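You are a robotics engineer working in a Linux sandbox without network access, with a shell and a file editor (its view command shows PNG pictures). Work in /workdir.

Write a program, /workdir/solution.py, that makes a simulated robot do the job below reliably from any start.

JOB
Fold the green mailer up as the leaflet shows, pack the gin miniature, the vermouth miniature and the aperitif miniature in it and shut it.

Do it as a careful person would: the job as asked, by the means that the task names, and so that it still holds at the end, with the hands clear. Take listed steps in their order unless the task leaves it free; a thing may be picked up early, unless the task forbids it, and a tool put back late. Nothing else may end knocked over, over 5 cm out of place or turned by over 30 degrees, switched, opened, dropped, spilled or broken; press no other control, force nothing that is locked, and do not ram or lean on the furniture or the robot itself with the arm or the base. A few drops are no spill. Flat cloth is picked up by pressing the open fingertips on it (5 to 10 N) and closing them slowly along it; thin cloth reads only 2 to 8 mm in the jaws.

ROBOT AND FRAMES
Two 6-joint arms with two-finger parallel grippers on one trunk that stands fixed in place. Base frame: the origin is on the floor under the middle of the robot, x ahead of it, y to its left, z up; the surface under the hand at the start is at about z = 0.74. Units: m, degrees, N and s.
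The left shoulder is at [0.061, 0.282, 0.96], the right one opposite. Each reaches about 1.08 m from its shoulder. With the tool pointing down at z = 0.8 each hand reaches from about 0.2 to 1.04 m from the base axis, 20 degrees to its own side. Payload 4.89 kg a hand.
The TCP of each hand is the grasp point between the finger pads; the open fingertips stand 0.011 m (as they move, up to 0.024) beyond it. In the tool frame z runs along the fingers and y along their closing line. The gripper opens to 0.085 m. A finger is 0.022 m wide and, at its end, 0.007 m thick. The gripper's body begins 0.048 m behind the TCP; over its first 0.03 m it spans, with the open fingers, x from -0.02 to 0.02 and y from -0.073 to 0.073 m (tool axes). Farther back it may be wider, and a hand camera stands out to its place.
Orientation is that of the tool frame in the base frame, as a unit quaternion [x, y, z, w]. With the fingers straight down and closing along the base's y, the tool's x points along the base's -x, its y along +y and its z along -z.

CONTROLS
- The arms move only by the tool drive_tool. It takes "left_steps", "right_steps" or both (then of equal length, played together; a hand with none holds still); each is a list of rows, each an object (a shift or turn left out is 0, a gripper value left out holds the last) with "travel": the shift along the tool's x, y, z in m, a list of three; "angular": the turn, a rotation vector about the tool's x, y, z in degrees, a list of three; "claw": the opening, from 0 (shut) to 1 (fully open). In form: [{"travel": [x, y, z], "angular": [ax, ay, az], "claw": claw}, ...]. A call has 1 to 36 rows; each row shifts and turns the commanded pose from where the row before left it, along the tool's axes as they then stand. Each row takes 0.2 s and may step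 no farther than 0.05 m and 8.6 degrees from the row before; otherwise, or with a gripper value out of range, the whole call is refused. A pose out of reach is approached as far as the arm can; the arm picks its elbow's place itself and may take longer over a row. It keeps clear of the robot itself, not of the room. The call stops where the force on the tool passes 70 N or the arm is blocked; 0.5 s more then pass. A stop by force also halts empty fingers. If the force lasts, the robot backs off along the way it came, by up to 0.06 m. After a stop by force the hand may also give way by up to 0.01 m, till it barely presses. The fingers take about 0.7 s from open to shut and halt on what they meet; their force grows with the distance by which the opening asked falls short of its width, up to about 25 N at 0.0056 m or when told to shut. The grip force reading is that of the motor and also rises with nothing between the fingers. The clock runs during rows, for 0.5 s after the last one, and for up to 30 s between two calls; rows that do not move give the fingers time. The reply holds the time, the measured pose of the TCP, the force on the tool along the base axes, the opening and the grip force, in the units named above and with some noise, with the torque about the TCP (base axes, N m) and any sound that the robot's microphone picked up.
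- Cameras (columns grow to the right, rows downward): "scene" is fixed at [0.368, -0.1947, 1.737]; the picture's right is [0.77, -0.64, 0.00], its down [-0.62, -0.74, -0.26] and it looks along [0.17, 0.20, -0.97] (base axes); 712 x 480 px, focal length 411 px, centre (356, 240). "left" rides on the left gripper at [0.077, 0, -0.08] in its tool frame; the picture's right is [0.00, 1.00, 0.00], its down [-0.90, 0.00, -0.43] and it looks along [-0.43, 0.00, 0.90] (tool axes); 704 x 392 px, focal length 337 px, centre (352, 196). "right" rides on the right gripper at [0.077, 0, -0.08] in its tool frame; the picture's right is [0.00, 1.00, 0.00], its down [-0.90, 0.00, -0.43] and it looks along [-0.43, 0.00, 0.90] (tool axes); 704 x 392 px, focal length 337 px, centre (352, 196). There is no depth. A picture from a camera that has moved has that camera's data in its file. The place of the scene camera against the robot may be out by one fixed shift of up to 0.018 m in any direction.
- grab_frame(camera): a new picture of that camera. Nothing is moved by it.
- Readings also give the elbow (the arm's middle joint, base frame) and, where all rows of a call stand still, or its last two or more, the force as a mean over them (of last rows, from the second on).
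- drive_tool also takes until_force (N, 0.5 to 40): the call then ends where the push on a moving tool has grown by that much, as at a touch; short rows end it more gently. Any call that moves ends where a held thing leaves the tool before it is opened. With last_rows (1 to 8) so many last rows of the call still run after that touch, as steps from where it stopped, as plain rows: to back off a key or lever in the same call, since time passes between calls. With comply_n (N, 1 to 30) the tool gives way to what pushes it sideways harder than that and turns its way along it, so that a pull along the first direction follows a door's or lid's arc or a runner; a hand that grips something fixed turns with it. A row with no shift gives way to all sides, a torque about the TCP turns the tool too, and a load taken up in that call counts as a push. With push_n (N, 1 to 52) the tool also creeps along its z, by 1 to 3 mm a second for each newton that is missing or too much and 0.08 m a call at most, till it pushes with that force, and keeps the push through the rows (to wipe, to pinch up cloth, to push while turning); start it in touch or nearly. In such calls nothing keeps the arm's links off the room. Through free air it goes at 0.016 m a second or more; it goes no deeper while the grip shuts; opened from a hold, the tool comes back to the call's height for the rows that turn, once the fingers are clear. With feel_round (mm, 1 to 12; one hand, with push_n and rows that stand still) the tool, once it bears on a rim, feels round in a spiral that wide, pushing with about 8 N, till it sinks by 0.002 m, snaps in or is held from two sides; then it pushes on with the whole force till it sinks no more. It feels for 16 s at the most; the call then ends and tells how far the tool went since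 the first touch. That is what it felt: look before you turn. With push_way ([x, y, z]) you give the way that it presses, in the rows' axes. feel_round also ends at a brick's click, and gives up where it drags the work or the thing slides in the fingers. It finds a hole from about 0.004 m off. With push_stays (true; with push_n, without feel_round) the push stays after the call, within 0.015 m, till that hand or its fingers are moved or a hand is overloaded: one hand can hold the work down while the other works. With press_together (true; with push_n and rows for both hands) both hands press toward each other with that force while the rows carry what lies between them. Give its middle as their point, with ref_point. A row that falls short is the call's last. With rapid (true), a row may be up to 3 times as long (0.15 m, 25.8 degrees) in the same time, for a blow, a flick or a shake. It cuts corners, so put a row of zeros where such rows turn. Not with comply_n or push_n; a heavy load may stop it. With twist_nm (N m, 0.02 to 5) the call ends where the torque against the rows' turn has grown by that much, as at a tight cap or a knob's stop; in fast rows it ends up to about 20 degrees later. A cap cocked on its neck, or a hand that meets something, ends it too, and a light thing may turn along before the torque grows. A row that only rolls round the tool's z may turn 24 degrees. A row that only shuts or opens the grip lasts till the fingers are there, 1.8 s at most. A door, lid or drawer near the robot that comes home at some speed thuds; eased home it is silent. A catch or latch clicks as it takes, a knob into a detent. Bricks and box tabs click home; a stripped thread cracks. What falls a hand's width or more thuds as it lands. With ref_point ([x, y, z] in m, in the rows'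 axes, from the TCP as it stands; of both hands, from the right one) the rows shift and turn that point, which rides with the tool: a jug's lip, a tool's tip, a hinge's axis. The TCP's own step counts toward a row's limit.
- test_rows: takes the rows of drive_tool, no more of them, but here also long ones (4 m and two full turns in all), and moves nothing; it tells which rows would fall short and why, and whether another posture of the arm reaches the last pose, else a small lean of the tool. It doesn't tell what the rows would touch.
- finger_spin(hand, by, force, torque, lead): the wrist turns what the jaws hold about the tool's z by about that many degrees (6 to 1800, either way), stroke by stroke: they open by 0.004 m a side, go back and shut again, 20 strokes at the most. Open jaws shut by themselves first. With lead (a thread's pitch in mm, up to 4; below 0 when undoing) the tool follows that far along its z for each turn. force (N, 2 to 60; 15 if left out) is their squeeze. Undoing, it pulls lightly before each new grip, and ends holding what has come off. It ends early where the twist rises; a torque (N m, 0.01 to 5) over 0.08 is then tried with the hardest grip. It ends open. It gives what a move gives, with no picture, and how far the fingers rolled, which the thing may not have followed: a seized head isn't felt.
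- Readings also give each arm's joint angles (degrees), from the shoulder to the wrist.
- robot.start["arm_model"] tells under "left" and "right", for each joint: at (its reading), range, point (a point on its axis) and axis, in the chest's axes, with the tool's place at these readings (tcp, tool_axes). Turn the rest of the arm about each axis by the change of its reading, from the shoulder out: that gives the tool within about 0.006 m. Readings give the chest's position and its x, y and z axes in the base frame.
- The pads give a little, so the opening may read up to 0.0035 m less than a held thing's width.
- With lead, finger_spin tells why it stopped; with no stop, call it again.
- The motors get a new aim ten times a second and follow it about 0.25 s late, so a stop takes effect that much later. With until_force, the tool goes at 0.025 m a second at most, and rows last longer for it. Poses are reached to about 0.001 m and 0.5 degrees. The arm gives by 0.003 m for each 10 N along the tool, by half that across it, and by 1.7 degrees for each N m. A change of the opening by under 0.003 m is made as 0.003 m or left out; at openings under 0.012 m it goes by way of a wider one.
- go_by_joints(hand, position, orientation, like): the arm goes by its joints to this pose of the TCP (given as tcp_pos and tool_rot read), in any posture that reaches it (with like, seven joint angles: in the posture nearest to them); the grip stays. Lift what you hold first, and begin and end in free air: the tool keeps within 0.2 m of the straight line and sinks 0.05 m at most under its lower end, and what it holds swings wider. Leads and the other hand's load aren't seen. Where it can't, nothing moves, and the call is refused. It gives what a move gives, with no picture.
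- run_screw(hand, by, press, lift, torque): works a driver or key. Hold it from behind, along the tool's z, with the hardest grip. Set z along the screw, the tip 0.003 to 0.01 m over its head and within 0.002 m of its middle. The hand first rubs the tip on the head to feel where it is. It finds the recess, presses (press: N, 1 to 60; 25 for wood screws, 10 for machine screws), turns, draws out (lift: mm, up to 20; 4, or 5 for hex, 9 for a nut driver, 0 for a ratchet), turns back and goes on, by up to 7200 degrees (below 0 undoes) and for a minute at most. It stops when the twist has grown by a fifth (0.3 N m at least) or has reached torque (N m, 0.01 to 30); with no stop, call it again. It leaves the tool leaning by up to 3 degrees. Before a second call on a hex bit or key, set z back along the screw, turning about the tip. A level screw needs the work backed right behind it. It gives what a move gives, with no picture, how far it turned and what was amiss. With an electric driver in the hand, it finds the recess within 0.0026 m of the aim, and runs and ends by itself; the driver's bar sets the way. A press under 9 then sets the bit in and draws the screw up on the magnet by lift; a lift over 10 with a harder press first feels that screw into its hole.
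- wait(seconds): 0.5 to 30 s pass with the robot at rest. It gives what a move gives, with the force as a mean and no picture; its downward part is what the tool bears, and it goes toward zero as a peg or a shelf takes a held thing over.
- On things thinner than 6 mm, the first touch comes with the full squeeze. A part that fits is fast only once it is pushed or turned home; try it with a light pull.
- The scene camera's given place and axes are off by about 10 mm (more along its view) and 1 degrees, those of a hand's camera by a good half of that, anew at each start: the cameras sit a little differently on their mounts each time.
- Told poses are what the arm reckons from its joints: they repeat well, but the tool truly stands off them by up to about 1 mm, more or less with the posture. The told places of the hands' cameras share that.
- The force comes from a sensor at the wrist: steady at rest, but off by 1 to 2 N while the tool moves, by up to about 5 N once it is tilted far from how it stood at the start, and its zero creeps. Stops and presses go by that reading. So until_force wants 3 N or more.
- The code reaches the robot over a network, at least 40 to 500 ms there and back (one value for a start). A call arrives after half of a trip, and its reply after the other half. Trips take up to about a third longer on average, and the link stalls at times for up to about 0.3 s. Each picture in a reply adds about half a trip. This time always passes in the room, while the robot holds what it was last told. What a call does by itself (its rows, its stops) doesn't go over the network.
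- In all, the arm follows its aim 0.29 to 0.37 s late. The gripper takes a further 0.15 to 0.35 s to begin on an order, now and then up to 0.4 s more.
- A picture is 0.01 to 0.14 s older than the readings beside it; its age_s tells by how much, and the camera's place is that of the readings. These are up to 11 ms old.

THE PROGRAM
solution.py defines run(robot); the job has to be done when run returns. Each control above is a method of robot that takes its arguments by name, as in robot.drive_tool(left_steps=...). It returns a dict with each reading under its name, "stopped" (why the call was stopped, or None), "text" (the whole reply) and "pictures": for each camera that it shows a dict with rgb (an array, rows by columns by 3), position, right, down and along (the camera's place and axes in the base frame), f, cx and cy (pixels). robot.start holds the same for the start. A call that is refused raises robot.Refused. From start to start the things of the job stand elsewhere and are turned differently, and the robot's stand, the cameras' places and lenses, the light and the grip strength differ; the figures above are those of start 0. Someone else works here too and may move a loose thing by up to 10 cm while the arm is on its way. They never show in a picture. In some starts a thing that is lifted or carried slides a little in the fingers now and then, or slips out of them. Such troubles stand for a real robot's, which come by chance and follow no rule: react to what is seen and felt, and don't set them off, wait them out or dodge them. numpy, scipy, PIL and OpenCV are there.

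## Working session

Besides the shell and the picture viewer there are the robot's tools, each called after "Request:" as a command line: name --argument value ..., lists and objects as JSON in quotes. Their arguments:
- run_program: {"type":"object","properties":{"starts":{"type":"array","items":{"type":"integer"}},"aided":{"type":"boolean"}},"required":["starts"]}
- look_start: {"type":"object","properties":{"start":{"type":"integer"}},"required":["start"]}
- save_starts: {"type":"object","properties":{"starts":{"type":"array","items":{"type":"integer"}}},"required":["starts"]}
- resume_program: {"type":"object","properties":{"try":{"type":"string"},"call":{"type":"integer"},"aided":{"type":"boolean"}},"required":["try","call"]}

Start 0 reads:
clock: 0.0
left_tcp_pos: [0.6639, 0.2891, 1.0433]
left_tool_rot: [0.0, 1.0, 0.0, 0.0]
left_wrist_force: [0.0, 0.0, 0.0]
left_moment: [0.0, 0.0, 0.0]
left_gripper_width: 0.0852
left_grasp_force: 0.1
left_joint angles: [-0.3, 16.4, 0.0, 85.7, 102.2, 90.0, -0.3]
left_elbow: [0.18, 0.4141, 1.3681]
right_tcp_pos: [0.5865, -0.3531, 1.0527]
right_tool_rot: [0.0, 1.0, 0.0, 0.0]
right_wrist_force: [0.0, 0.0, 0.0]
right_moment: [0.0, 0.0, 0.0]
right_gripper_width: 0.0852
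right_grasp_force: 0.1
right_joint angles: [-7.4, 4.3, 0.0, 98.8, 103.1, 90.0, -7.4]
right_elbow: [0.092, -0.4169, 1.3839]
chest position: [0.0001, 0.0, 0.9599]
chest axes: [[1.0, 0.0004, 0.0], [-0.0004, 1.0, 0.0], [0.0, 0.0, 1.0]]
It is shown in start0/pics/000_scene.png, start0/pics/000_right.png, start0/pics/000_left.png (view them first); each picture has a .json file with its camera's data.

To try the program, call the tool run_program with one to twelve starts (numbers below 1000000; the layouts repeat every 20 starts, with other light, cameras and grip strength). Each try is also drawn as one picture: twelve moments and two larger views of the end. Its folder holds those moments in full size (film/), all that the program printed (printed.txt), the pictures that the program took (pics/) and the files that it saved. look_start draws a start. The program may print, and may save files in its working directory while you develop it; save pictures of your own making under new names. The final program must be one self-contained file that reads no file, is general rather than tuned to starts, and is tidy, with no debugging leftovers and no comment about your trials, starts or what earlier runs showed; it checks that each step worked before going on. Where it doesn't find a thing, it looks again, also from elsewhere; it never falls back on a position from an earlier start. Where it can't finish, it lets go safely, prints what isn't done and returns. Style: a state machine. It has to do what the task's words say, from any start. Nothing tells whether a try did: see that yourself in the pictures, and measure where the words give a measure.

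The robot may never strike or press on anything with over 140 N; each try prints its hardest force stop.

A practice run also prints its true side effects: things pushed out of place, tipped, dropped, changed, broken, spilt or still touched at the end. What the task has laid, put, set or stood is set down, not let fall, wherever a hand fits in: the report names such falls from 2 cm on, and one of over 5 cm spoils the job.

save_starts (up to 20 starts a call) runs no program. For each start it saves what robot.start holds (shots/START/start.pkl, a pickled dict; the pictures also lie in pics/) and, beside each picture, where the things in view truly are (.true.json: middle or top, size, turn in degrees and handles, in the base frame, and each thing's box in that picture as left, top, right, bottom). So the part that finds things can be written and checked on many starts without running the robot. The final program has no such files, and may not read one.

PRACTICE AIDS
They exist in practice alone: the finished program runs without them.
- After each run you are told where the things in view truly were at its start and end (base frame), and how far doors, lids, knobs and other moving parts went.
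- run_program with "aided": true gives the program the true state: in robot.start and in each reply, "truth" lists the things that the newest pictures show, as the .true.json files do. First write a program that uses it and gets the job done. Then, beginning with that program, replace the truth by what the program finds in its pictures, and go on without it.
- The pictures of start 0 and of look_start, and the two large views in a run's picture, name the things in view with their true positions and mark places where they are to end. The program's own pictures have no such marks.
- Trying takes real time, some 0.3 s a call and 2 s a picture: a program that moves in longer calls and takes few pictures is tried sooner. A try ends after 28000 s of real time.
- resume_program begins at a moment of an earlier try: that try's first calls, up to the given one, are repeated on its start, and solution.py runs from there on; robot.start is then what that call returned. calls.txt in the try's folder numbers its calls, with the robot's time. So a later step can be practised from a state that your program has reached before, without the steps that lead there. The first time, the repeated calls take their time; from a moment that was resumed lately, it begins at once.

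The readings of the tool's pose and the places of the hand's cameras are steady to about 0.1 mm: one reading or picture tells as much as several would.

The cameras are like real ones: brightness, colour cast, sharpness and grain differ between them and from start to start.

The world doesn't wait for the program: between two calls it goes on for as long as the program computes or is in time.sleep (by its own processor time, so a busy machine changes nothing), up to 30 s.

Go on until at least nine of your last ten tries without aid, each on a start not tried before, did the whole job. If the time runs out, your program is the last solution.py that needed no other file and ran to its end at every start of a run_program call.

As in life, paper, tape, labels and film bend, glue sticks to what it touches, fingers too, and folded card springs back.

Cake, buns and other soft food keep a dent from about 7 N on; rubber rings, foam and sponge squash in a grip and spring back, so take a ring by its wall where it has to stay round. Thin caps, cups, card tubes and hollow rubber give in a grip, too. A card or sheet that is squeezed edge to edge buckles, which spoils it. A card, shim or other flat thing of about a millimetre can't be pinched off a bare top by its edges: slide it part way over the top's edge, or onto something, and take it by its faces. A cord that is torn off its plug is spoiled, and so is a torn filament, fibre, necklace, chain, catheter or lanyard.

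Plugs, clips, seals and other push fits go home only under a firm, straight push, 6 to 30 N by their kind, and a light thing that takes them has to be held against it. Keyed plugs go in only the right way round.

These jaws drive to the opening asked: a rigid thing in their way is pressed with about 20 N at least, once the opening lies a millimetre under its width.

```bash
cd /workdir; ls -laR . | head -60; cat start0/pics/*.json; nproc; free -g; python3 -V
```

```text
.:
total 16
drwxr-xr-x  4 agent agent 4096 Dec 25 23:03 .
drwxr-xr-x 22 root  root  4096 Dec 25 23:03 ..
drwxr-xr-x  2 agent agent 4096 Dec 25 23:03 pics
drwxr-xr-x  3 agent agent 4096 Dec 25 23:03 start0

./pics:
total 8
drwxr-xr-x 2 agent agent 4096 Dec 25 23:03 .
drwxr-xr-x 4 agent agent 4096 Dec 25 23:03 ..

./start0:
total 12
drwxr-xr-x 3 agent agent 4096 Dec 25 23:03 .
drwxr-xr-x 4 agent agent 4096 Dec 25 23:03 ..
drwxr-xr-x 2 agent agent 4096 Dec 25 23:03 pics

./start0/pics:
total 1248
drwxr-xr-x 2 agent agent   4096 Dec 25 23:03 .
drwxr-xr-x 3 agent agent   4096 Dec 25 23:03 ..
-rw-r--r-- 1 agent agent    196 Jan  1  1970 000_left.json
-rw-r--r-- 1 agent agent 326406 Jan  1  1970 000_left.png
-rw-r--r-- 1 agent agent    194 Jan  1  1970 000_right.json
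-rw-r--r-- 1 agent agent 373030 Jan  1  1970 000_right.png
-rw-r--r-- 1 agent agent    197 Jan  1  1970 000_scene.json
-rw-r--r-- 1 agent agent 552065 Jan  1  1970 000_scene.png
{"position": [0.5866, 0.2884, 1.1228], "right": [-0.0014, 1.0, -0.002], "down": [0.9032, 0.0021, 0.4292], "along": [0.4292, -0.0012, -0.9032], "f": 337.4, "cx": 352.0, "cy": 196.0, "age_s": 0.047}{"position": [0.5106, -0.3532, 1.1333], "right": [-0.001, 1.0, -0.0018], "down": [0.903, 0.0017, 0.4296], "along": [0.4296, -0.0012, -0.903], "f": 337.4, "cx": 352.0, "cy": 196.0, "age_s": 0.04}{"position": [0.368, -0.1947, 1.737], "right": [0.7692, -0.6391, 0.0], "down": [-0.6168, -0.7423, -0.2618], "along": [0.1673, 0.2013, -0.9651], "f": 411.0, "cx": 356.0, "cy": 240.0, "age_s": 0.092}2
               total        used        free      shared  buff/cache   available
Mem:               3           0           3           0           0           3
Swap:              0           0           0
Python 3.13.15
```

View /workdir/start0/pics/000_scene.png

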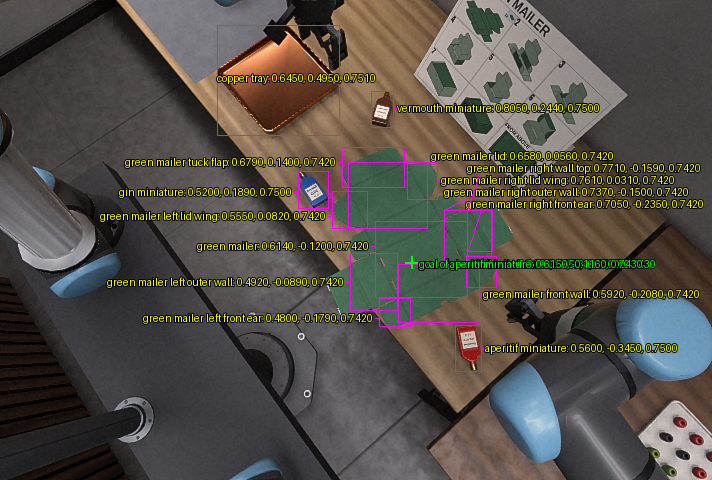

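View /workdir/start0/pics/000_right.png

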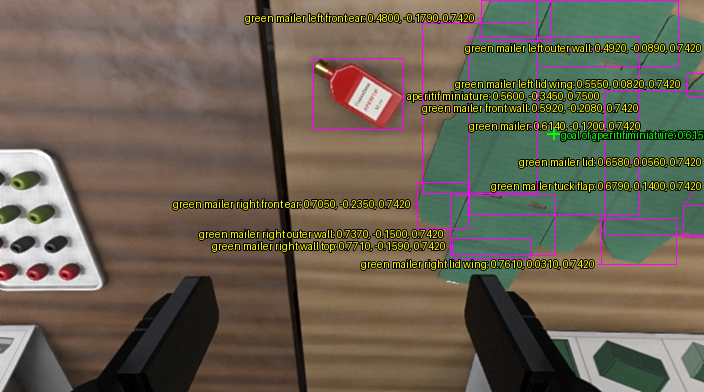

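View /workdir/start0/pics/000_left.png

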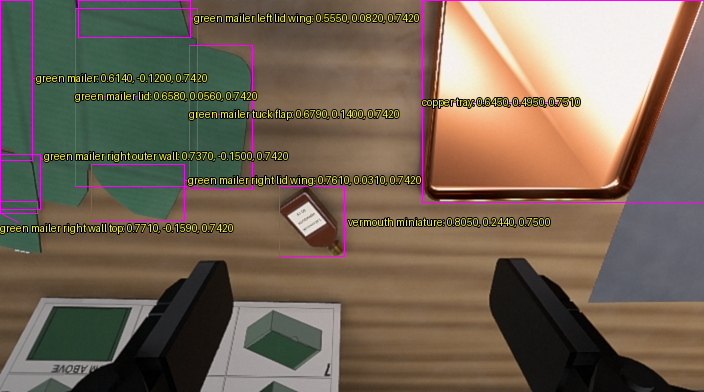

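Request:
save_starts --starts '[0,1,2,3,4,5,6,7,8,9,10,11,12,13,14,15,16,17,18,19]'

```text
shots/0: start.pkl, pics/000_scene.true.json, pics/000_right.true.json, pics/000_left.true.json
shots/1: start.pkl, pics/000_scene.true.json, pics/000_right.true.json, pics/000_left.true.json
shots/2: start.pkl, pics/000_scene.true.json, pics/000_right.true.json, pics/000_left.true.json
shots/3: start.pkl, pics/000_scene.true.json, pics/000_right.true.json, pics/000_left.true.json
shots/4: start.pkl, pics/000_scene.true.json, pics/000_right.true.json, pics/000_left.true.json
shots/5: start.pkl, pics/000_scene.true.json, pics/000_right.true.json, pics/000_left.true.json
shots/6: start.pkl, pics/000_scene.true.json, pics/000_right.true.json, pics/000_left.true.json
shots/7: start.pkl, pics/000_scene.true.json, pics/000_right.true.json, pics/000_left.true.json
shots/8: start.pkl, pics/000_scene.true.json, pics/000_right.true.json, pics/000_left.true.json
shots/9: start.pkl, pics/000_scene.true.json, pics/000_right.true.json, pics/000_left.true.json
shots/10: start.pkl, pics/000_scene.true.json, pics/000_right.true.json, pics/000_left.true.json
shots/11: start.pkl, pics/000_scene.true.json, pics/000_right.true.json, pics/000_left.true.json
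shots/12: start.pkl, pics/000_scene.true.json, pics/000_right.true.json, pics/000_left.true.json
shots/13: start.pkl, pics/000_scene.true.json, pics/000_right.true.json, pics/000_left.true.json
shots/14: start.pkl, pics/000_scene.true.json, pics/000_right.true.json, pics/000_left.true.json
shots/15: start.pkl, pics/000_scene.true.json, pics/000_right.true.json, pics/000_left.true.json
shots/16: start.pkl, pics/000_scene.true.json, pics/000_right.true.json, pics/000_left.true.json
shots/17: start.pkl, pics/000_scene.true.json, pics/000_right.true.json, pics/000_left.true.json
shots/18: start.pkl, pics/000_scene.true.json, pics/000_right.true.json, pics/000_left.true.json
shots/19: start.pkl, pics/000_scene.true.json, pics/000_right.true.json, pics/000_left.true.json
```

```bash
cd /workdir; ls shots/0 shots/0/pics; cat shots/0/pics/000_scene.true.json; echo; python3 -c "
import pickle
s=pickle.load(open('shots/0/start.pkl','rb'))
for k,v in s.items():
    if k=='pictures':
        for c,p in v.items(): print(c,{a:(b if a!='rgb' else b.shape) for a,b in p.items()})
    else: print(k,':',v)
"; pip list 2>/dev/null
```

```text
shots/0:
pics
start.pkl

shots/0/pics:
000_left.json
000_left.png
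000_left.true.json
000_right.json
000_right.png
000_right.true.json
000_scene.json
000_scene.png
000_scene.true.json
{"time_s": 0.0, "things": [{"name": "green mailer", "centre": [0.614, -0.12, 0.742], "size": [0.186, 0.118, 0.003], "yaw": -14.0, "tilt": 0, "foot_top_z": [0.74, 0.743], "box": [375, 221, 467, 297]}, {"name": "gin miniature", "centre": [0.52, 0.189, 0.75], "size": [0.044, 0.097, 0.02], "yaw": -7.0, "tilt": 0, "foot_top_z": [0.74, 0.76], "box": [298, 171, 328, 208]}, {"name": "green mailer inside", "top": [0.615, -0.116, 0.743], "size": [0.142, 0.091], "yaw": -14.0}, {"name": "vermouth miniature", "centre": [0.805, 0.244, 0.75], "size": [0.044, 0.097, 0.02], "yaw": -55.0, "tilt": 0, "foot_top_z": [0.74, 0.76], "box": [371, 91, 393, 127]}, {"name": "aperitif miniature", "centre": [0.56, -0.345, 0.75], "size": [0.044, 0.097, 0.02], "yaw": 149.0, "tilt": 0, "foot_top_z": [0.74, 0.76], "box": [455, 325, 481, 371]}, {"name": "green mailer tuck flap", "centre": [0.679, 0.14, 0.742], "handles": [[0.684, 0.16, 0.741]], "moves": "turns", "axis": [0.97, -0.24, 0.0], "pivot": [0.672, 0.112, 0.742], "now": 0.0, "shut_open": [90.0, 0.0], "box": [342, 147, 404, 187]}, {"name": "green mailer front wall", "centre": [0.592, -0.208, 0.742], "moves": "turns", "axis": [-0.97, 0.24, 0.0], "pivot": [0.6, -0.177, 0.742], "now": -0.0, "shut_open": [90.0, 0.0], "box": [398, 264, 479, 322]}, {"name": "green mailer right front ear", "centre": [0.705, -0.235, 0.742], "handles": [[0.726, -0.237, 0.742]], "moves": "turns", "axis": [-0.24, -0.97, 0.0], "pivot": [0.679, -0.231, 0.742], "now": -0.0, "shut_open": [90.0, 0.0], "box": [466, 256, 496, 287]}, {"name": "copper tray", "centre": [0.645, 0.495, 0.751], "size": [0.245, 0.245, 0.022], "yaw": -90.0, "tilt": 0, "foot_top_z": [0.74, 0.762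], "box": [217, 25, 339, 135]}, {"name": "green mailer left front ear", "centre": [0.48, -0.179, 0.742], "handles": [[0.461, -0.17, 0.742]], "moves": "turns", "axis": [0.24, 0.97, 0.0], "pivot": [0.505, -0.188, 0.742], "now": -0.0, "shut_open": [90.0, 0.0], "box": [379, 298, 410, 326]}, {"name": "green mailer lid", "centre": [0.658, 0.056, 0.742], "moves": "turns", "axis": [0.97, -0.24, 0.0], "pivot": [0.644, 0.0, 0.742], "now": 0.0, "shut_open": [90.0, 0.0], "box": [348, 162, 427, 228]}, {"name": "green mailer left lid wing", "centre": [0.555, 0.082, 0.742], "handles": [[0.535, 0.1, 0.742]], "moves": "turns", "axis": [0.24, 0.97, 0.0], "pivot": [0.578, 0.074, 0.742], "now": 0.0, "shut_open": [90.0, 0.0], "box": [332, 191, 367, 228]}, {"name": "green mailer right outer wall", "centre": [0.737, -0.15, 0.742], "moves": "turns", "axis": [-0.24, -0.97, 0.0], "pivot": [0.705, -0.142, 0.742], "now": -0.0, "shut_open": [90.0, 0.0], "box": [444, 210, 491, 263]}, {"name": "green mailer right lid wing", "centre": [0.761, 0.031, 0.742], "handles": [[0.787, 0.037, 0.742]], "moves": "turns", "axis": [-0.24, -0.97, 0.0], "pivot": [0.737, 0.035, 0.742], "now": -0.0, "shut_open": [90.0, 0.0], "box": [407, 162, 437, 199]}, {"name": "green mailer right wall top", "centre": [0.771, -0.159, 0.742], "moves": "turns", "axis": [-0.24, -0.97, 0.0], "pivot": [0.768, -0.158, 0.742], "now": -0.0, "shut_open": [90.0, 0.0], "box": [467, 210, 492, 251]}, {"name": "green mailer left outer wall", "centre": [0.492, -0.089, 0.742], "moves": "turns", "axis": [0.24, 0.97, 0.0], "pivot": [0.524, -0.097, 0.742], "now": -0.1, "shut_open": [90.0, 0.0], "box": [350, 253, 397, 310]}]}
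stopped : None
text : clock: 0.0
left_tcp_pos: [0.6639, 0.2891, 1.0433]
left_tool_rot: [0.0, 1.0, 0.0, 0.0]
left_wrist_force: [0.0, 0.0, 0.0]
left_moment: [0.0, 0.0, 0.0]
left_gripper_width: 0.0852
left_grasp_force: 0.1
left_joint angles: [-0.3, 16.4, 0.0, 85.7, 102.2, 90.0, -0.3]
left_elbow: [0.18, 0.4141, 1.3681]
right_tcp_pos: [0.5865, -0.3531, 1.0527]
right_tool_rot: [0.0, 1.0, 0.0, 0.0]
right_wrist_force: [0.0, 0.0, 0.0]
right_moment: [0.0, 0.0, 0.0]
right_gripper_width: 0.0852
right_grasp_force: 0.1
right_joint angles: [-7.4, 4.3, 0.0, 98.8, 103.1, 90.0, -7.4]
right_elbow: [0.092, -0.4169, 1.3839]
chest position: [0.0001, 0.0, 0.9599]
chest axes: [[1.0, 0.0004, 0.0], [-0.0004, 1.0, 0.0], [0.0, 0.0, 1.0]]
clock : 0.0
left_tcp_pos : [0.6639, 0.2891, 1.0433]
left_tool_rot : [0.0, 1.0, 0.0, 0.0]
left_wrist_force : [0.0, 0.0, 0.0]
left_moment : [0.0, 0.0, 0.0]
left_gripper_width : 0.0852
left_grasp_force : 0.1
left_joint angles : [-0.3, 16.4, 0.0, 85.7, 102.2, 90.0, -0.3]
left_elbow : [0.18, 0.4141, 1.3681]
right_tcp_pos : [0.5865, -0.3531, 1.0527]
right_tool_rot : [0.0, 1.0, 0.0, 0.0]
right_wrist_force : [0.0, 0.0, 0.0]
right_moment : [0.0, 0.0, 0.0]
right_gripper_width : 0.0852
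right_grasp_force : 0.1
right_joint angles : [-7.4, 4.3, 0.0, 98.8, 103.1, 90.0, -7.4]
right_elbow : [0.092, -0.4169, 1.3839]
chest position : [0.0001, 0.0, 0.9599]
chest axes : [[1.0, 0.0004, 0.0], [-0.0004, 1.0, 0.0], [0.0, 0.0, 1.0]]
scene {'position': array([ 0.368 , -0.1947,  1.737 ]), 'right': array([ 0.7692, -0.6391,  0.    ]), 'down': array([-0.6168, -0.7423, -0.2618]), 'along': array([ 0.1673,  0.2013, -0.9651]), 'f': 411.0, 'cx': 356.0, 'cy': 240.0, 'age_s': 0.092, 'rgb': (480, 712, 3)}
right {'position': array([ 0.5106, -0.3532,  1.1333]), 'right': array([-0.001 ,  1.    , -0.0018]), 'down': array([0.903 , 0.0017, 0.4296]), 'along': array([ 0.4296, -0.0012, -0.903 ]), 'f': 337.4, 'cx': 352.0, 'cy': 196.0, 'age_s': 0.04, 'rgb': (392, 704, 3)}
left {'position': array([0.5866, 0.2884, 1.1228]), 'right': array([-0.0014,  1.    , -0.002 ]), 'down': array([0.9032, 0.0021, 0.4292]), 'along': array([ 0.4292, -0.0012, -0.9032]), 'f': 337.4, 'cx': 352.0, 'cy': 196.0, 'age_s': 0.047, 'rgb': (392, 704, 3)}
arm_model : {'left': {'at': [-0.28, 16.4, 0.0, 85.74, 102.15, 89.99, -0.27], 'range': [[-170.0, 170.0], [-95.0, 112.0], [0.0, 0.0], [2.0, 164.0], [-66.0, 273.0], [-170.0, 170.0], [-175.0, 175.0]], 'point': [[0.06, 0.42, 0.0], [0.0607, 0.282, 0.0], [0.0607, 0.282, 0.0], [0.18, 0.4136, 0.4077], [0.5632, 0.4154, 0.3253], [0.5639, 0.2884, 0.3253], [0.6639, 0.2889, 0.2253]], 'axis': [[0.0, 0.0, -1.0], [-0.0048, 1.0, 0.0], [0.0, 0.0, 0.0], [-0.0048, 1.0, 0.0], [0.0048, -1.0, 0.0], [1.0, 0.0048, 0.0003], [-0.0003, 0.0001, 1.0]], 'slides': [False, False, False, False, False, False, False], 'tcp': [0.6639, 0.2889, 0.0833], 'tool_axes': [[-1.0, -0.0002, -0.0003], [-0.0002, 1.0, -0.0001], [0.0003, -0.0001, -1.0]]}, 'right': {'at': [-7.41, 4.28, 0.0, 98.84, 103.14, 89.98, -7.39], 'range':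 [[-170.0, 170.0], [-95.0, 112.0], [0.0, 0.0], [2.0, 164.0], [-66.0, 273.0], [-170.0, 170.0], [-175.0, 175.0]], 'point': [[0.06, -0.42, 0.0], [0.0778, -0.2832, 0.0], [0.0778, -0.2832, 0.0], [0.0923, -0.4171, 0.4238], [0.4709, -0.4664, 0.3349], [0.4873, -0.3404, 0.3349], [0.5865, -0.3533, 0.2349]], 'axis': [[0.0, 0.0, 1.0], [0.1289, 0.9917, 0.0], [0.0, 0.0, 0.0], [0.1289, 0.9917, 0.0], [-0.1289, -0.9917, 0.0], [-0.9917, 0.1289, -0.0005], [0.0006, 0.0002, -1.0]], 'slides': [False, False, False, False, False, False, False], 'tcp': [0.5866, -0.3533, 0.0929], 'tool_axes': [[-1.0, 0.0003, -0.0006], [0.0003, 1.0, 0.0002], [0.0006, 0.0002, -1.0]]}}
```

```bash
cd /workdir; mkdir -p v; python3 -c "
import pickle,numpy as np,cv2
ims=[]
for i in range(20):
    s=pickle.load(open(f'shots/{i}/start.pkl','rb'))
    im=s['pictures']['scene']['rgb'][:,:,::-1].copy()
    im=cv2.resize(im,(712,480))
    cv2.putText(im,str(i),(10,30),0,1,(0,255,255),2)
    ims.append(im)
for k in range(0,20,6):
    x=ims[k:k+6]
    while len(x)<6: x.append(np.zeros_like(x[0]))
    cv2.imwrite(f'v/sc{k}.jpg',np.vstack([np.hstack(x[0:2]),np.hstack(x[2:4]),np.hstack(x[4:6])]))
"
```

```text
(no output)
```

View /workdir/v/sc0.jpg

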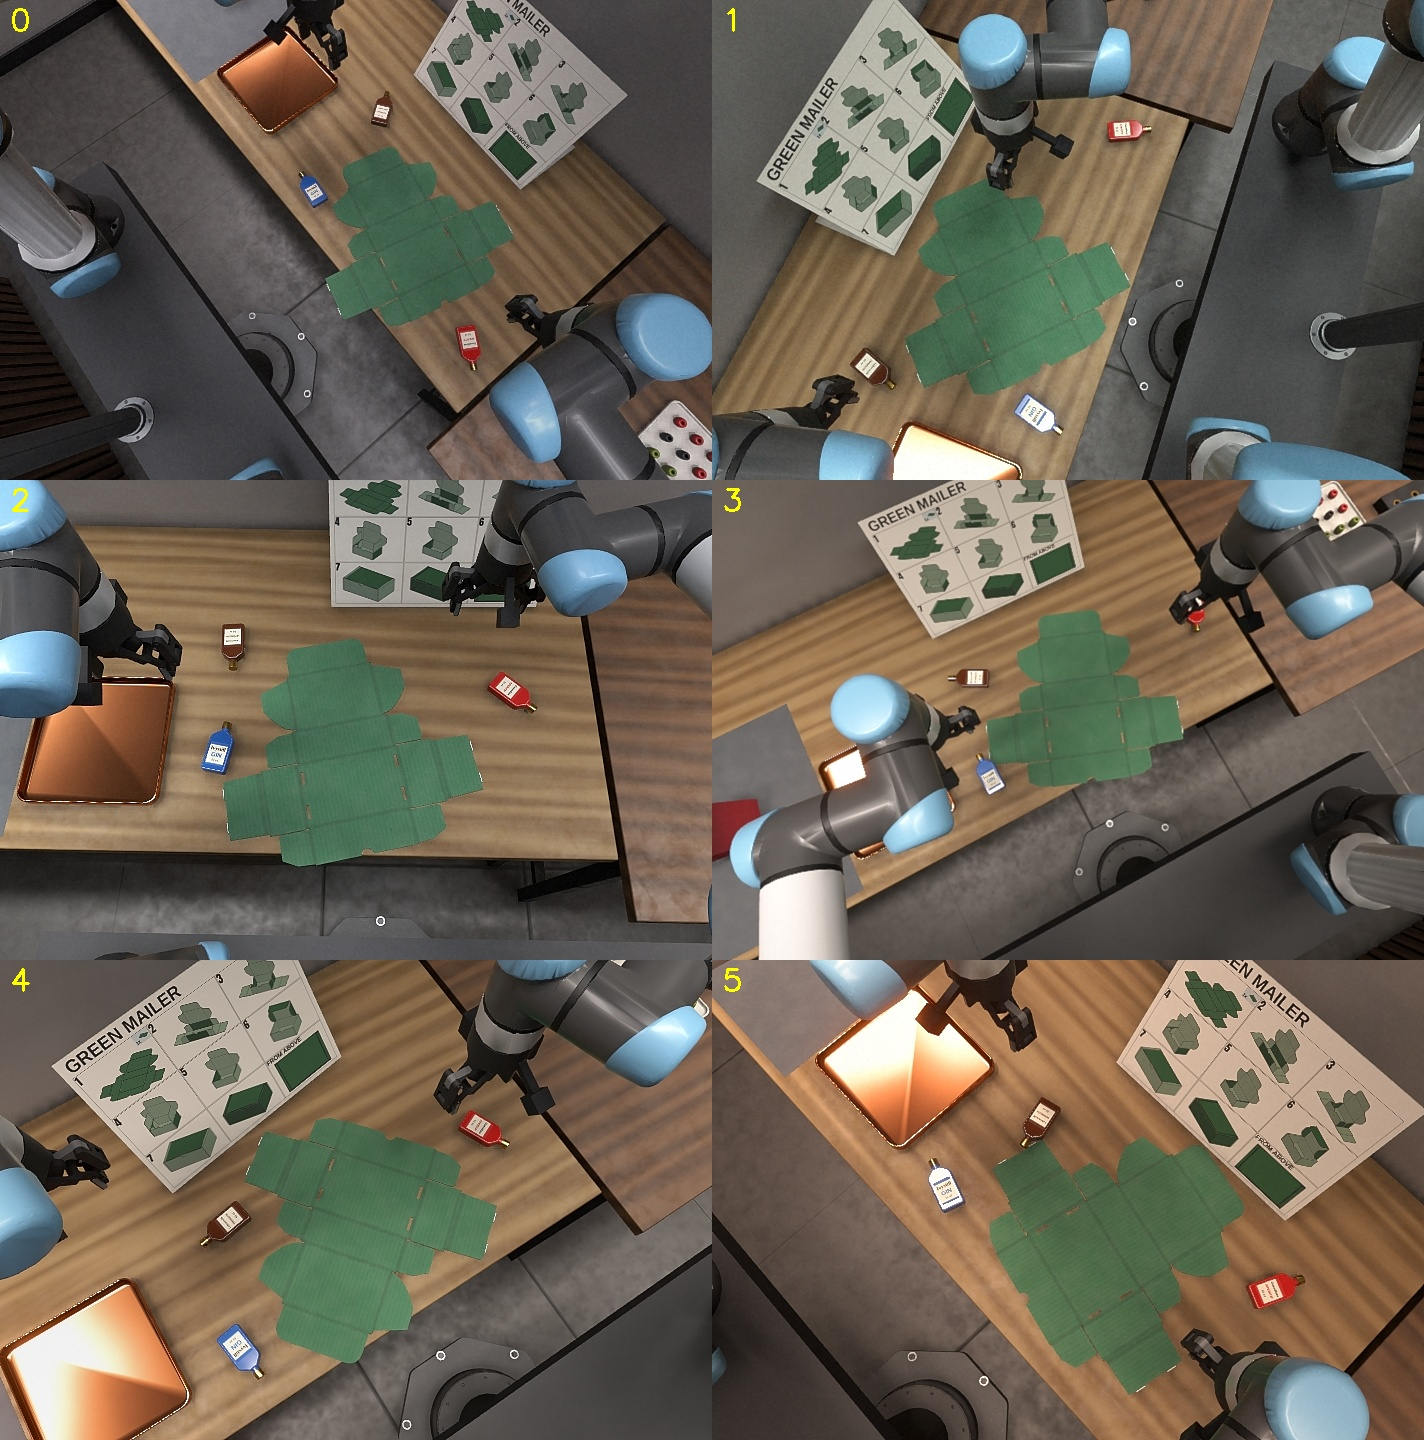

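```bash
cd /workdir; python3 -c "
import json,pickle,numpy as np
for i in range(20):
    T={}
    for c in ['scene','left','right']:
        for t in json.load(open(f'shots/{i}/pics/000_{c}.true.json'))['things']: T[t['name']]=t
    m=T['green mailer']
    s=pickle.load(open(f'shots/{i}/start.pkl','rb'))
    print(i,m['centre'],m['size'],m['yaw'],T['green mailer inside']['size'], np.round(s['pictures']['scene']['position'],2))
    print('    ',[(n[:5],t['centre'][:2],t['size'],t['yaw']) if 'mini' not in n else (n[:3],t['centre'][:2],t['yaw']) for n,t in T.items() if 'mailer' not in n])
"; python3 -m pip list 2>/dev/null; python3 -c "import mujoco"; which gcc g++
```

```text
0 [0.614, -0.12, 0.742] [0.186, 0.118, 0.003] -14.0 [0.142, 0.091] [ 0.37 -0.19  1.74]
     [('gin', [0.52, 0.189], -7.0), ('ver', [0.805, 0.244], -55.0), ('ape', [0.56, -0.345], 149.0), ('coppe', [0.645, 0.495], [0.245, 0.245, 0.022], -90.0)]
1 [0.494, 0.161, 0.742] [0.186, 0.118, 0.003] -133.0 [0.142, 0.091] [0.35 0.25 1.75]
     [('gin', [0.379, 0.333], 76.0), ('ver', [0.711, 0.367], 73.0), ('ape', [0.414, -0.3], 115.0)]
2 [0.417, 0.079, 0.741] [0.186, 0.118, 0.003] -77.0 [0.142, 0.091] [0.15 0.07 1.7 ]
     [('gin', [0.483, 0.323], -100.0), ('ver', [0.692, 0.32], 95.0), ('ape', [0.599, -0.225], 140.0)]
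3 [0.505, -0.021, 0.742] [0.186, 0.118, 0.003] -110.0 [0.142, 0.091] [0.39 0.08 1.75]
     [('gin', [0.519, 0.224], -88.0), ('ver', [0.743, 0.168], -28.0), ('ape', [0.635, -0.398], 66.0), ('coppe', [0.595, 0.445], [0.245, 0.245, 0.022], -90.0)]
4 [0.572, 0.037, 0.742] [0.186, 0.118, 0.003] 39.0 [0.142, 0.091] [0.33 0.21 1.71]
     [('gin', [0.445, 0.37], 98.0), ('ver', [0.657, 0.295], 10.0), ('ape', [0.556, -0.213], 114.0), ('coppe', [0.545, 0.595], [0.245, 0.245, 0.022], -90.0)]
5 [0.582, 0.004, 0.741] [0.186, 0.118, 0.003] -102.0 [0.142, 0.091] [ 0.47 -0.06  1.77]
     [('gin', [0.496, 0.274], -17.0), ('ver', [0.692, 0.24], 105.0), ('ape', [0.79, -0.258], -114.0)]
6 [0.376, 0.09, 0.742] [0.186, 0.118, 0.003] -92.0 [0.142, 0.091] [0.01 0.19 2.04]
     [('gin', [0.466, 0.321], 108.0), ('ver', [0.626, 0.256], 167.0), ('ape', [0.676, -0.292], 174.0)]
7 [0.495, -0.011, 0.741] [0.186, 0.118, 0.003] -80.0 [0.142, 0.091] [0.26 0.06 1.73]
     [('gin', [0.49, 0.281], 144.0), ('ver', [0.733, 0.264], 19.0), ('ape', [0.593, -0.362], -90.0)]
8 [0.54, 0.036, 0.742] [0.186, 0.118, 0.003] -128.0 [0.142, 0.091] [0.28 0.05 1.72]
     [('gin', [0.663, 0.4], -123.0), ('ver', [0.771, 0.399], 171.0), ('ape', [0.623, -0.275], -122.0)]
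9 [0.551, 0.015, 0.741] [0.186, 0.118, 0.003] -80.0 [0.142, 0.091] [ 0.31 -0.02  1.65]
     [('gin', [0.777, 0.257], 93.0), ('ver', [0.693, 0.346], -60.0), ('ape', [0.698, -0.203], -96.0)]
10 [0.58, 0.09, 0.741] [0.186, 0.118, 0.003] -96.0 [0.142, 0.091] [ 0.36 -0.1   1.74]
     [('gin', [0.565, 0.43], -80.0), ('ver', [0.791, 0.345], 176.0), ('ape', [0.692, -0.217], -70.0)]
11 [0.548, 0.11, 0.742] [0.186, 0.118, 0.003] -161.0 [0.142, 0.091] [0.43 0.11 1.79]
     [('gin', [0.781, 0.408], 16.0), ('ver', [0.558, 0.327], 172.0), ('ape', [0.505, -0.239], 33.0), ('coppe', [0.595, 0.595], [0.245, 0.245, 0.022], -90.0)]
12 [0.477, 0.023, 0.742] [0.186, 0.118, 0.003] -103.0 [0.142, 0.091] [0.34 0.07 1.72]
     [('gin', [0.665, 0.218], -118.0), ('ver', [0.55, 0.343], -86.0), ('ape', [0.662, -0.169], -109.0), ('coppe', [0.545, 0.545], [0.245, 0.245, 0.022], -90.0)]
13 [0.745, -0.091, 0.742] [0.186, 0.118, 0.003] 83.0 [0.142, 0.091] [ 0.49 -0.05  1.76]
     [('gin', [0.658, 0.134], -125.0), ('ver', [0.874, 0.262], 71.0), ('ape', [0.556, -0.328], 170.0), ('coppe', [0.645, 0.445], [0.245, 0.245, 0.022], -90.0)]
14 [0.608, -0.11, 0.741] [0.186, 0.118, 0.003] -99.0 [0.142, 0.091] [0.52 0.12 1.74]
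     [('gin', [0.562, 0.218], 164.0), ('ver', [0.79, 0.145], -162.0), ('ape', [0.681, -0.36], -81.0), ('coppe', [0.645, 0.445], [0.245, 0.245, 0.022], -90.0)]
15 [0.725, -0.017, 0.742] [0.186, 0.118, 0.003] -156.0 [0.142, 0.091] [ 0.53 -0.3   1.76]
     [('gin', [0.521, 0.192], 178.0), ('ver', [0.711, 0.308], 38.0), ('ape', [0.585, -0.199], 53.0), ('coppe', [0.695, 0.545], [0.245, 0.245, 0.022], -90.0)]
16 [0.505, 0.068, 0.742] [0.186, 0.118, 0.003] -112.0 [0.142, 0.091] [0.36 0.05 1.81]
     [('gin', [0.45, 0.285], -3.0), ('ver', [0.657, 0.264], 49.0), ('ape', [0.463, -0.349], 128.0), ('coppe', [0.545, 0.495], [0.245, 0.245, 0.022], -90.0)]
17 [0.594, 0.06, 0.742] [0.186, 0.118, 0.003] -174.0 [0.142, 0.091] [0.36 0.06 1.76]
     [('gin', [0.496, 0.287], -162.0), ('ver', [0.722, 0.263], -20.0), ('ape', [0.59, -0.358], 117.0), ('coppe', [0.595, 0.495], [0.245, 0.245, 0.022], -90.0)]
18 [0.483, 0.129, 0.742] [0.186, 0.118, 0.003] -86.0 [0.142, 0.091] [0.46 0.01 1.77]
     [('gin', [0.546, 0.378], -4.0), ('ver', [0.776, 0.342], 134.0), ('ape', [0.743, -0.201], -143.0)]
19 [0.513, 0.14, 0.742] [0.186, 0.118, 0.003] -64.0 [0.142, 0.091] [ 0.39 -0.01  1.77]
     [('gin', [0.525, 0.401], -73.0), ('ver', [0.66, 0.349], 33.0), ('ape', [0.433, -0.21], -48.0)]which: no gcc in (/usr/local/sbin:/usr/local/bin:/usr/sbin:/usr/bin:/sbin:/bin)
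which: no g++ in (/usr/local/sbin:/usr/local/bin:/usr/sbin:/usr/bin:/sbin:/bin)
```

```bash
cd /workdir; python3 -c "
import pickle,numpy as np,cv2
# rectified top views, robot at the bottom
ims=[]
for i in range(20):
    s=pickle.load(open(f'shots/{i}/start.pkl','rb'))
    p=s['pictures']['scene']
    xs=np.linspace(1.2,0.15,336); ys=np.linspace(0.65,-0.55,384)
    X,Y=np.meshgrid(xs,ys,indexing='ij')
    P=np.stack([X,Y,np.full_like(X,0.742)],-1)-p['position']
    d=P@p['along']; u=p['cx']+p['f']*(P@p['right'])/d; v=p['cy']+p['f']*(P@p['down'])/d
    im=cv2.remap(p['rgb'][:,:,::-1].copy(),u.astype('f4'),v.astype('f4'),cv2.INTER_LINEAR)
    cv2.putText(im,str(i),(10,30),0,1,(0,255,255),2)
    ims.append(im)
cv2.imwrite('v/top.jpg',np.vstack([np.hstack(ims[k:k+4]) for k in range(0,20,4)]))
"
```

```text
(no output)
```

View /workdir/v/top.jpg

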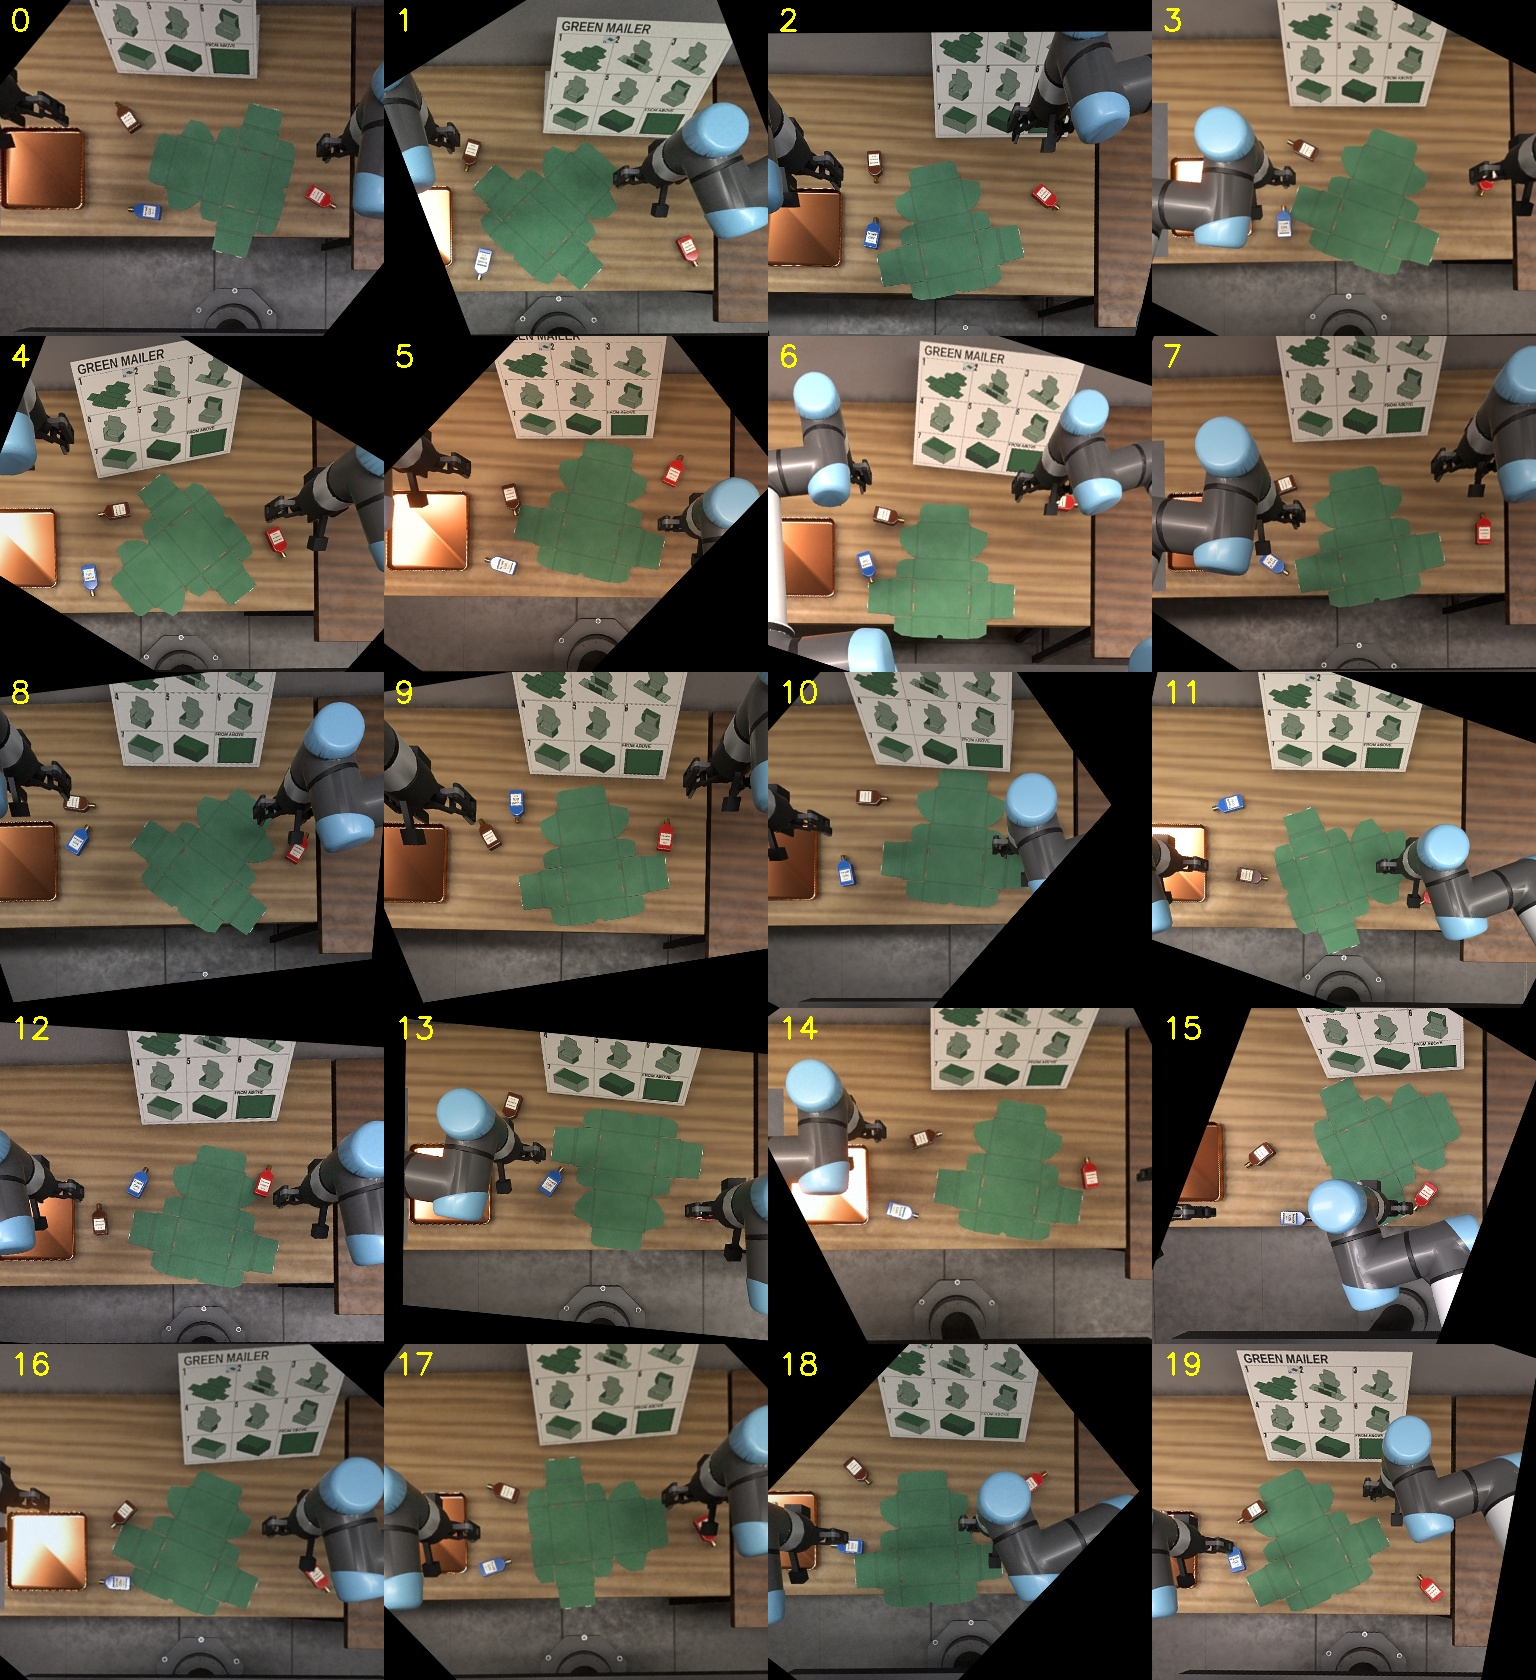

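```bash
cd /workdir; mkdir -p dev; cat > dev/base0.py <<'EOF'
import numpy as np, cv2, pickle
from scipy.spatial.transform import Rotation as Rot, Slerp

def unit(v):
    v=np.asarray(v,float); return v/np.linalg.norm(v)
def frame(z,y):
    z=unit(z); y=np.asarray(y,float); y=unit(y-z*(y@z)); return np.column_stack([np.cross(y,z),y,z])
class Arm:
    def __init__(s,robot):
        s.r=robot; s.last=robot.start
        s.p={h:np.array(robot.start[h+'_tcp_pos']) for h in('left','right')}
        s.R={h:Rot.from_quat(robot.start[h+'_tool_rot']).as_matrix() for h in('left','right')}
    def rows(s,h,wps,step=0.04,ang=8):
        p,R=s.p[h],s.R[h]; out=[]
        for w in wps:
            q=np.array(w[0],float); Q=R if w[1] is None else w[1]; claw=w[2] if len(w)>2 else None
            rv=Rot.from_matrix(R.T@Q).as_rotvec()
            n=max(1,int(np.ceil(max(np.linalg.norm(q-p)/step,np.degrees(np.linalg.norm(rv))/ang))))
            d=(q-p)/n
            for i in range(n):
                row={'travel':(R.T@d).tolist(),'angular':np.degrees(rv/n).tolist()}
                if claw is not None: row['claw']=claw
                out.append(row); R=R@Rot.from_rotvec(rv/n).as_matrix()
            p=q
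        s.p[h],s.R[h]=p,R
        return out
    def go(s,h,wps,step=0.04,ang=8,**k):
        rows=s.rows(h,wps,step,ang)
        for i in range(0,len(rows),36):
            s.last=s.r.drive_tool(**{h+'_steps':rows[i:i+36]},**k)
            if s.last['stopped']:
                print('stopped',s.last['stopped'])
                s.p[h]=np.array(s.last[h+'_tcp_pos']); s.R[h]=Rot.from_quat(s.last[h+'_tool_rot']).as_matrix()
                break
        return s.last
EOF
cat dev/base0.py > solution.py; cat >> solution.py <<'EOF'
def run(robot):
    A=Arm(robot)
    pics=[]
    def shot(c):
        r=robot.grab_frame(camera=c); pics.append((c,r['pictures'][c],{k:v for k,v in r.items() if k!='pictures'})); return r
    # leaflet
    for y in (0.22,0.12,0.02):
      for z,x in ((0.95,0.86),(1.05,0.90)):
        r=A.go('left',[([x,y,z],frame([0.35,0,-1],[0,1,0]))])
        shot('left')
    print(r['text']); print(r.keys())
    A.go('left',[([0.66,0.29,1.05],frame([0,0,-1],[0,1,0]))])
    Rv=frame([-0.43,0,-0.9],[0,1,0])
    for x,y,z in ((0.62,-0.06,1.08),(0.72,-0.15,0.88),(0.5,-0.1,0.88),(0.6,-0.2,0.88),(0.66,0.06,0.88),(0.7,-0.15,0.80)):
        A.go('right',[([x+0.03,y,z],Rv)]); shot('right')
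    A.go('right',[([0.6,-0.2,0.9],frame([0,0,-1],[0,1,0]),0.0)]); shot('right')
    A.go('left',[([0.6,0.1,0.88],frame([0,-1,-0.3],[1,0,0]),1.0)]); shot('left'); shot('scene')
    A.go('right',[([0.6,-0.2,0.85],frame([0,0,-1],[1,0,0]),0.0)]); shot('left')
    r=A.go('right',[([0.6,-0.2,0.85],frame([0,0,-1],[1,0,0]),1.0)]); robot.wait(seconds=1); shot('left')
    pickle.dump(pics,open('pics.pkl','wb'))
EOF
```

```text
(no output)
```

Request:
run_program --starts '[0]' --aided true

```text
start 0: the program ran to its end; ended at 38 s after 35 calls; force stops 0; side effects: none; picture: runs/002_start0/film.png
truly, at the start (base frame, m): green mailer middle [0.614, -0.12, 0.742], turned -14.0 degrees; gin miniature middle [0.52, 0.189, 0.75], turned -7.0 degrees; green mailer inside top [0.615, -0.116, 0.743], turned -14.0 degrees; vermouth miniature middle [0.805, 0.244, 0.75], turned -55.0 degrees; aperitif miniature middle [0.56, -0.345, 0.75], turned 149.0 degrees; green mailer tuck flap middle [0.679, 0.14, 0.742], turned to 0.0 degrees (shut 90.0, open 0.0); green mailer front wall middle [0.592, -0.208, 0.742], turned to -0.0 degrees (shut 90.0, open 0.0); green mailer right front ear middle [0.705, -0.235, 0.742], turned to -0.0 degrees (shut 90.0, open 0.0); copper tray middle [0.645, 0.495, 0.751], turned -90.0 degrees; green mailer left front ear middle [0.48, -0.179, 0.742], turned to -0.0 degrees (shut 90.0, open 0.0); green mailer lid middle [0.658, 0.056, 0.742], turned to 0.0 degrees (shut 90.0, open 0.0); green mailer left lid wing middle [0.555, 0.082, 0.742], turned to 0.0 degrees (shut 90.0, open 0.0); green mailer right outer wall middle [0.737, -0.15, 0.742], turned to -0.0 degrees (shut 90.0, open 0.0); green mailer right lid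 wing middle [0.761, 0.031, 0.742], turned to -0.0 degrees (shut 90.0, open 0.0); green mailer right wall top middle [0.771, -0.159, 0.742], turned to -0.0 degrees (shut 90.0, open 0.0); green mailer left outer wall middle [0.492, -0.089, 0.742], turned to -0.1 degrees (shut 90.0, open 0.0)
truly, at the end (base frame, m): green mailer middle [0.614, -0.12, 0.742], turned -14.0 degrees; gin miniature middle [0.52, 0.189, 0.75], turned -7.0 degrees; green mailer inside top [0.615, -0.116, 0.743], turned -14.0 degrees; vermouth miniature middle [0.805, 0.244, 0.75], turned -55.0 degrees; aperitif miniature middle [0.56, -0.345, 0.75], turned 149.0 degrees; green mailer front wall middle [0.592, -0.208, 0.742], turned to -0.0 degrees (shut 90.0, open 0.0); green mailer left lid wing middle [0.555, 0.082, 0.742], turned to 0.0 degrees (shut 90.0, open 0.0); green mailer right front ear middle [0.705, -0.235, 0.742], turned to -0.0 degrees (shut 90.0, open 0.0); green mailer lid middle [0.658, 0.056, 0.742], turned to 0.0 degrees (shut 90.0, open 0.0); green mailer left front ear middle [0.48, -0.179, 0.742], turned to -0.0 degrees (shut 90.0, open 0.0); green mailer tuck flap middle [0.679, 0.14, 0.742], turned to 0.0 degrees (shut 90.0, open 0.0); green mailer right outer wall middle [0.737, -0.15, 0.742], turned to -0.0 degrees (shut 90.0, open 0.0); green mailer left back ear middle [0.523, -0.004, 0.742], turned to -0.0 degrees (shut 90.0, open 0.0); green mailer left outer wall middle [0.492, -0.089, 0.742], turned to -0.1 degrees (shut 90.0, open 0.0); green mailer back wall middle [0.637, -0.031, 0.742], turned to -0.1 degrees (shut 90.0, open 0.0); green mailer right wall top middle [0.771, -0.159, 0.742], turned to -0.0 degrees (shut 90.0, open 0.0)
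truly, parts that move: green mailer tuck flap turns from 90 (shut) to 0 (open) degrees: 0 at the start, 0 to 0 on the way, 0 at the end; green mailer front wall turns from 90 (shut) to 0 (open) degrees: -0 at the start, -0 to -0 on the way, -0 at the end; green mailer right front ear turns from 90 (shut) to 0 (open) degrees: -0 at the start, -0 to -0 on the way, -0 at the end; green mailer left front ear turns from 90 (shut) to 0 (open) degrees: -0 at the start, -0 to -0 on the way, -0 at the end; green mailer lid turns from 90 (shut) to 0 (open) degrees: 0 at the start, 0 to 0 on the way, 0 at the end; green mailer left lid wing turns from 90 (shut) to 0 (open) degrees: 0 at the start, 0 to 0 on the way, 0 at the end; green mailer right outer wall turns from 90 (shut) to 0 (open) degrees: -0 at the start, -0 to -0 on the way, -0 at the end; green mailer right lid wing turns from 90 (shut) to 0 (open) degrees: -0 at the start, -0 to -0 on the way, -0 at the end
clock: 9.7
left_tcp_pos: [0.8996, 0.0196, 1.0507]
left_tool_rot: [-0.001, 0.986, 0.001, 0.166]
left_wrist_force: [0.3, 0.7, -1.2]
left_moment: [-0.12, -0.01, -0.05]
left_gripper_width: 0.0852
left_grasp_force: 0.1
left_joint angles: [18.8, 60.6, 0.0, 17.7, 96.4, 96.2, 18.0]
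left_elbow: [0.4079, 0.2941, 1.1691]
right_tcp_pos: [0.5865, -0.3533, 1.0528]
right_tool_rot: [0.0, 1.0, 0.0, 0.0]
right_wrist_force: [-0.4, -0.1, -0.1]
right_moment: [0.01, -0.05, 0.01]
right_gripper_width: 0.0852
right_grasp_force: 0.2
right_joint angles: [-7.4, 4.3, 0.0, 98.8, 103.2, 90.0, -7.4]
right_elbow: [0.092, -0.4169, 1.3839]
left joints allow a turn about the tool's z of: [190.0, -150.0]
chest position: [0.0001, 0.0, 0.9599]
chest axes: [[1.0, 0.0, 0.0], [0.0, 1.0, 0.0], [0.0, 0.0, 1.0]]
dict_keys(['stopped', 'text', 'clock', 'left_tcp_pos', 'left_tool_rot', 'left_wrist_force', 'left_moment', 'left_gripper_width', 'left_grasp_force', 'left_joint angles', 'left_elbow', 'right_tcp_pos', 'right_tool_rot', 'right_wrist_force', 'right_moment', 'right_gripper_width', 'right_grasp_force', 'right_joint angles', 'right_elbow', "left joints allow a turn about the tool's z of", 'chest position', 'chest axes', 'truth', 'pictures'])
```

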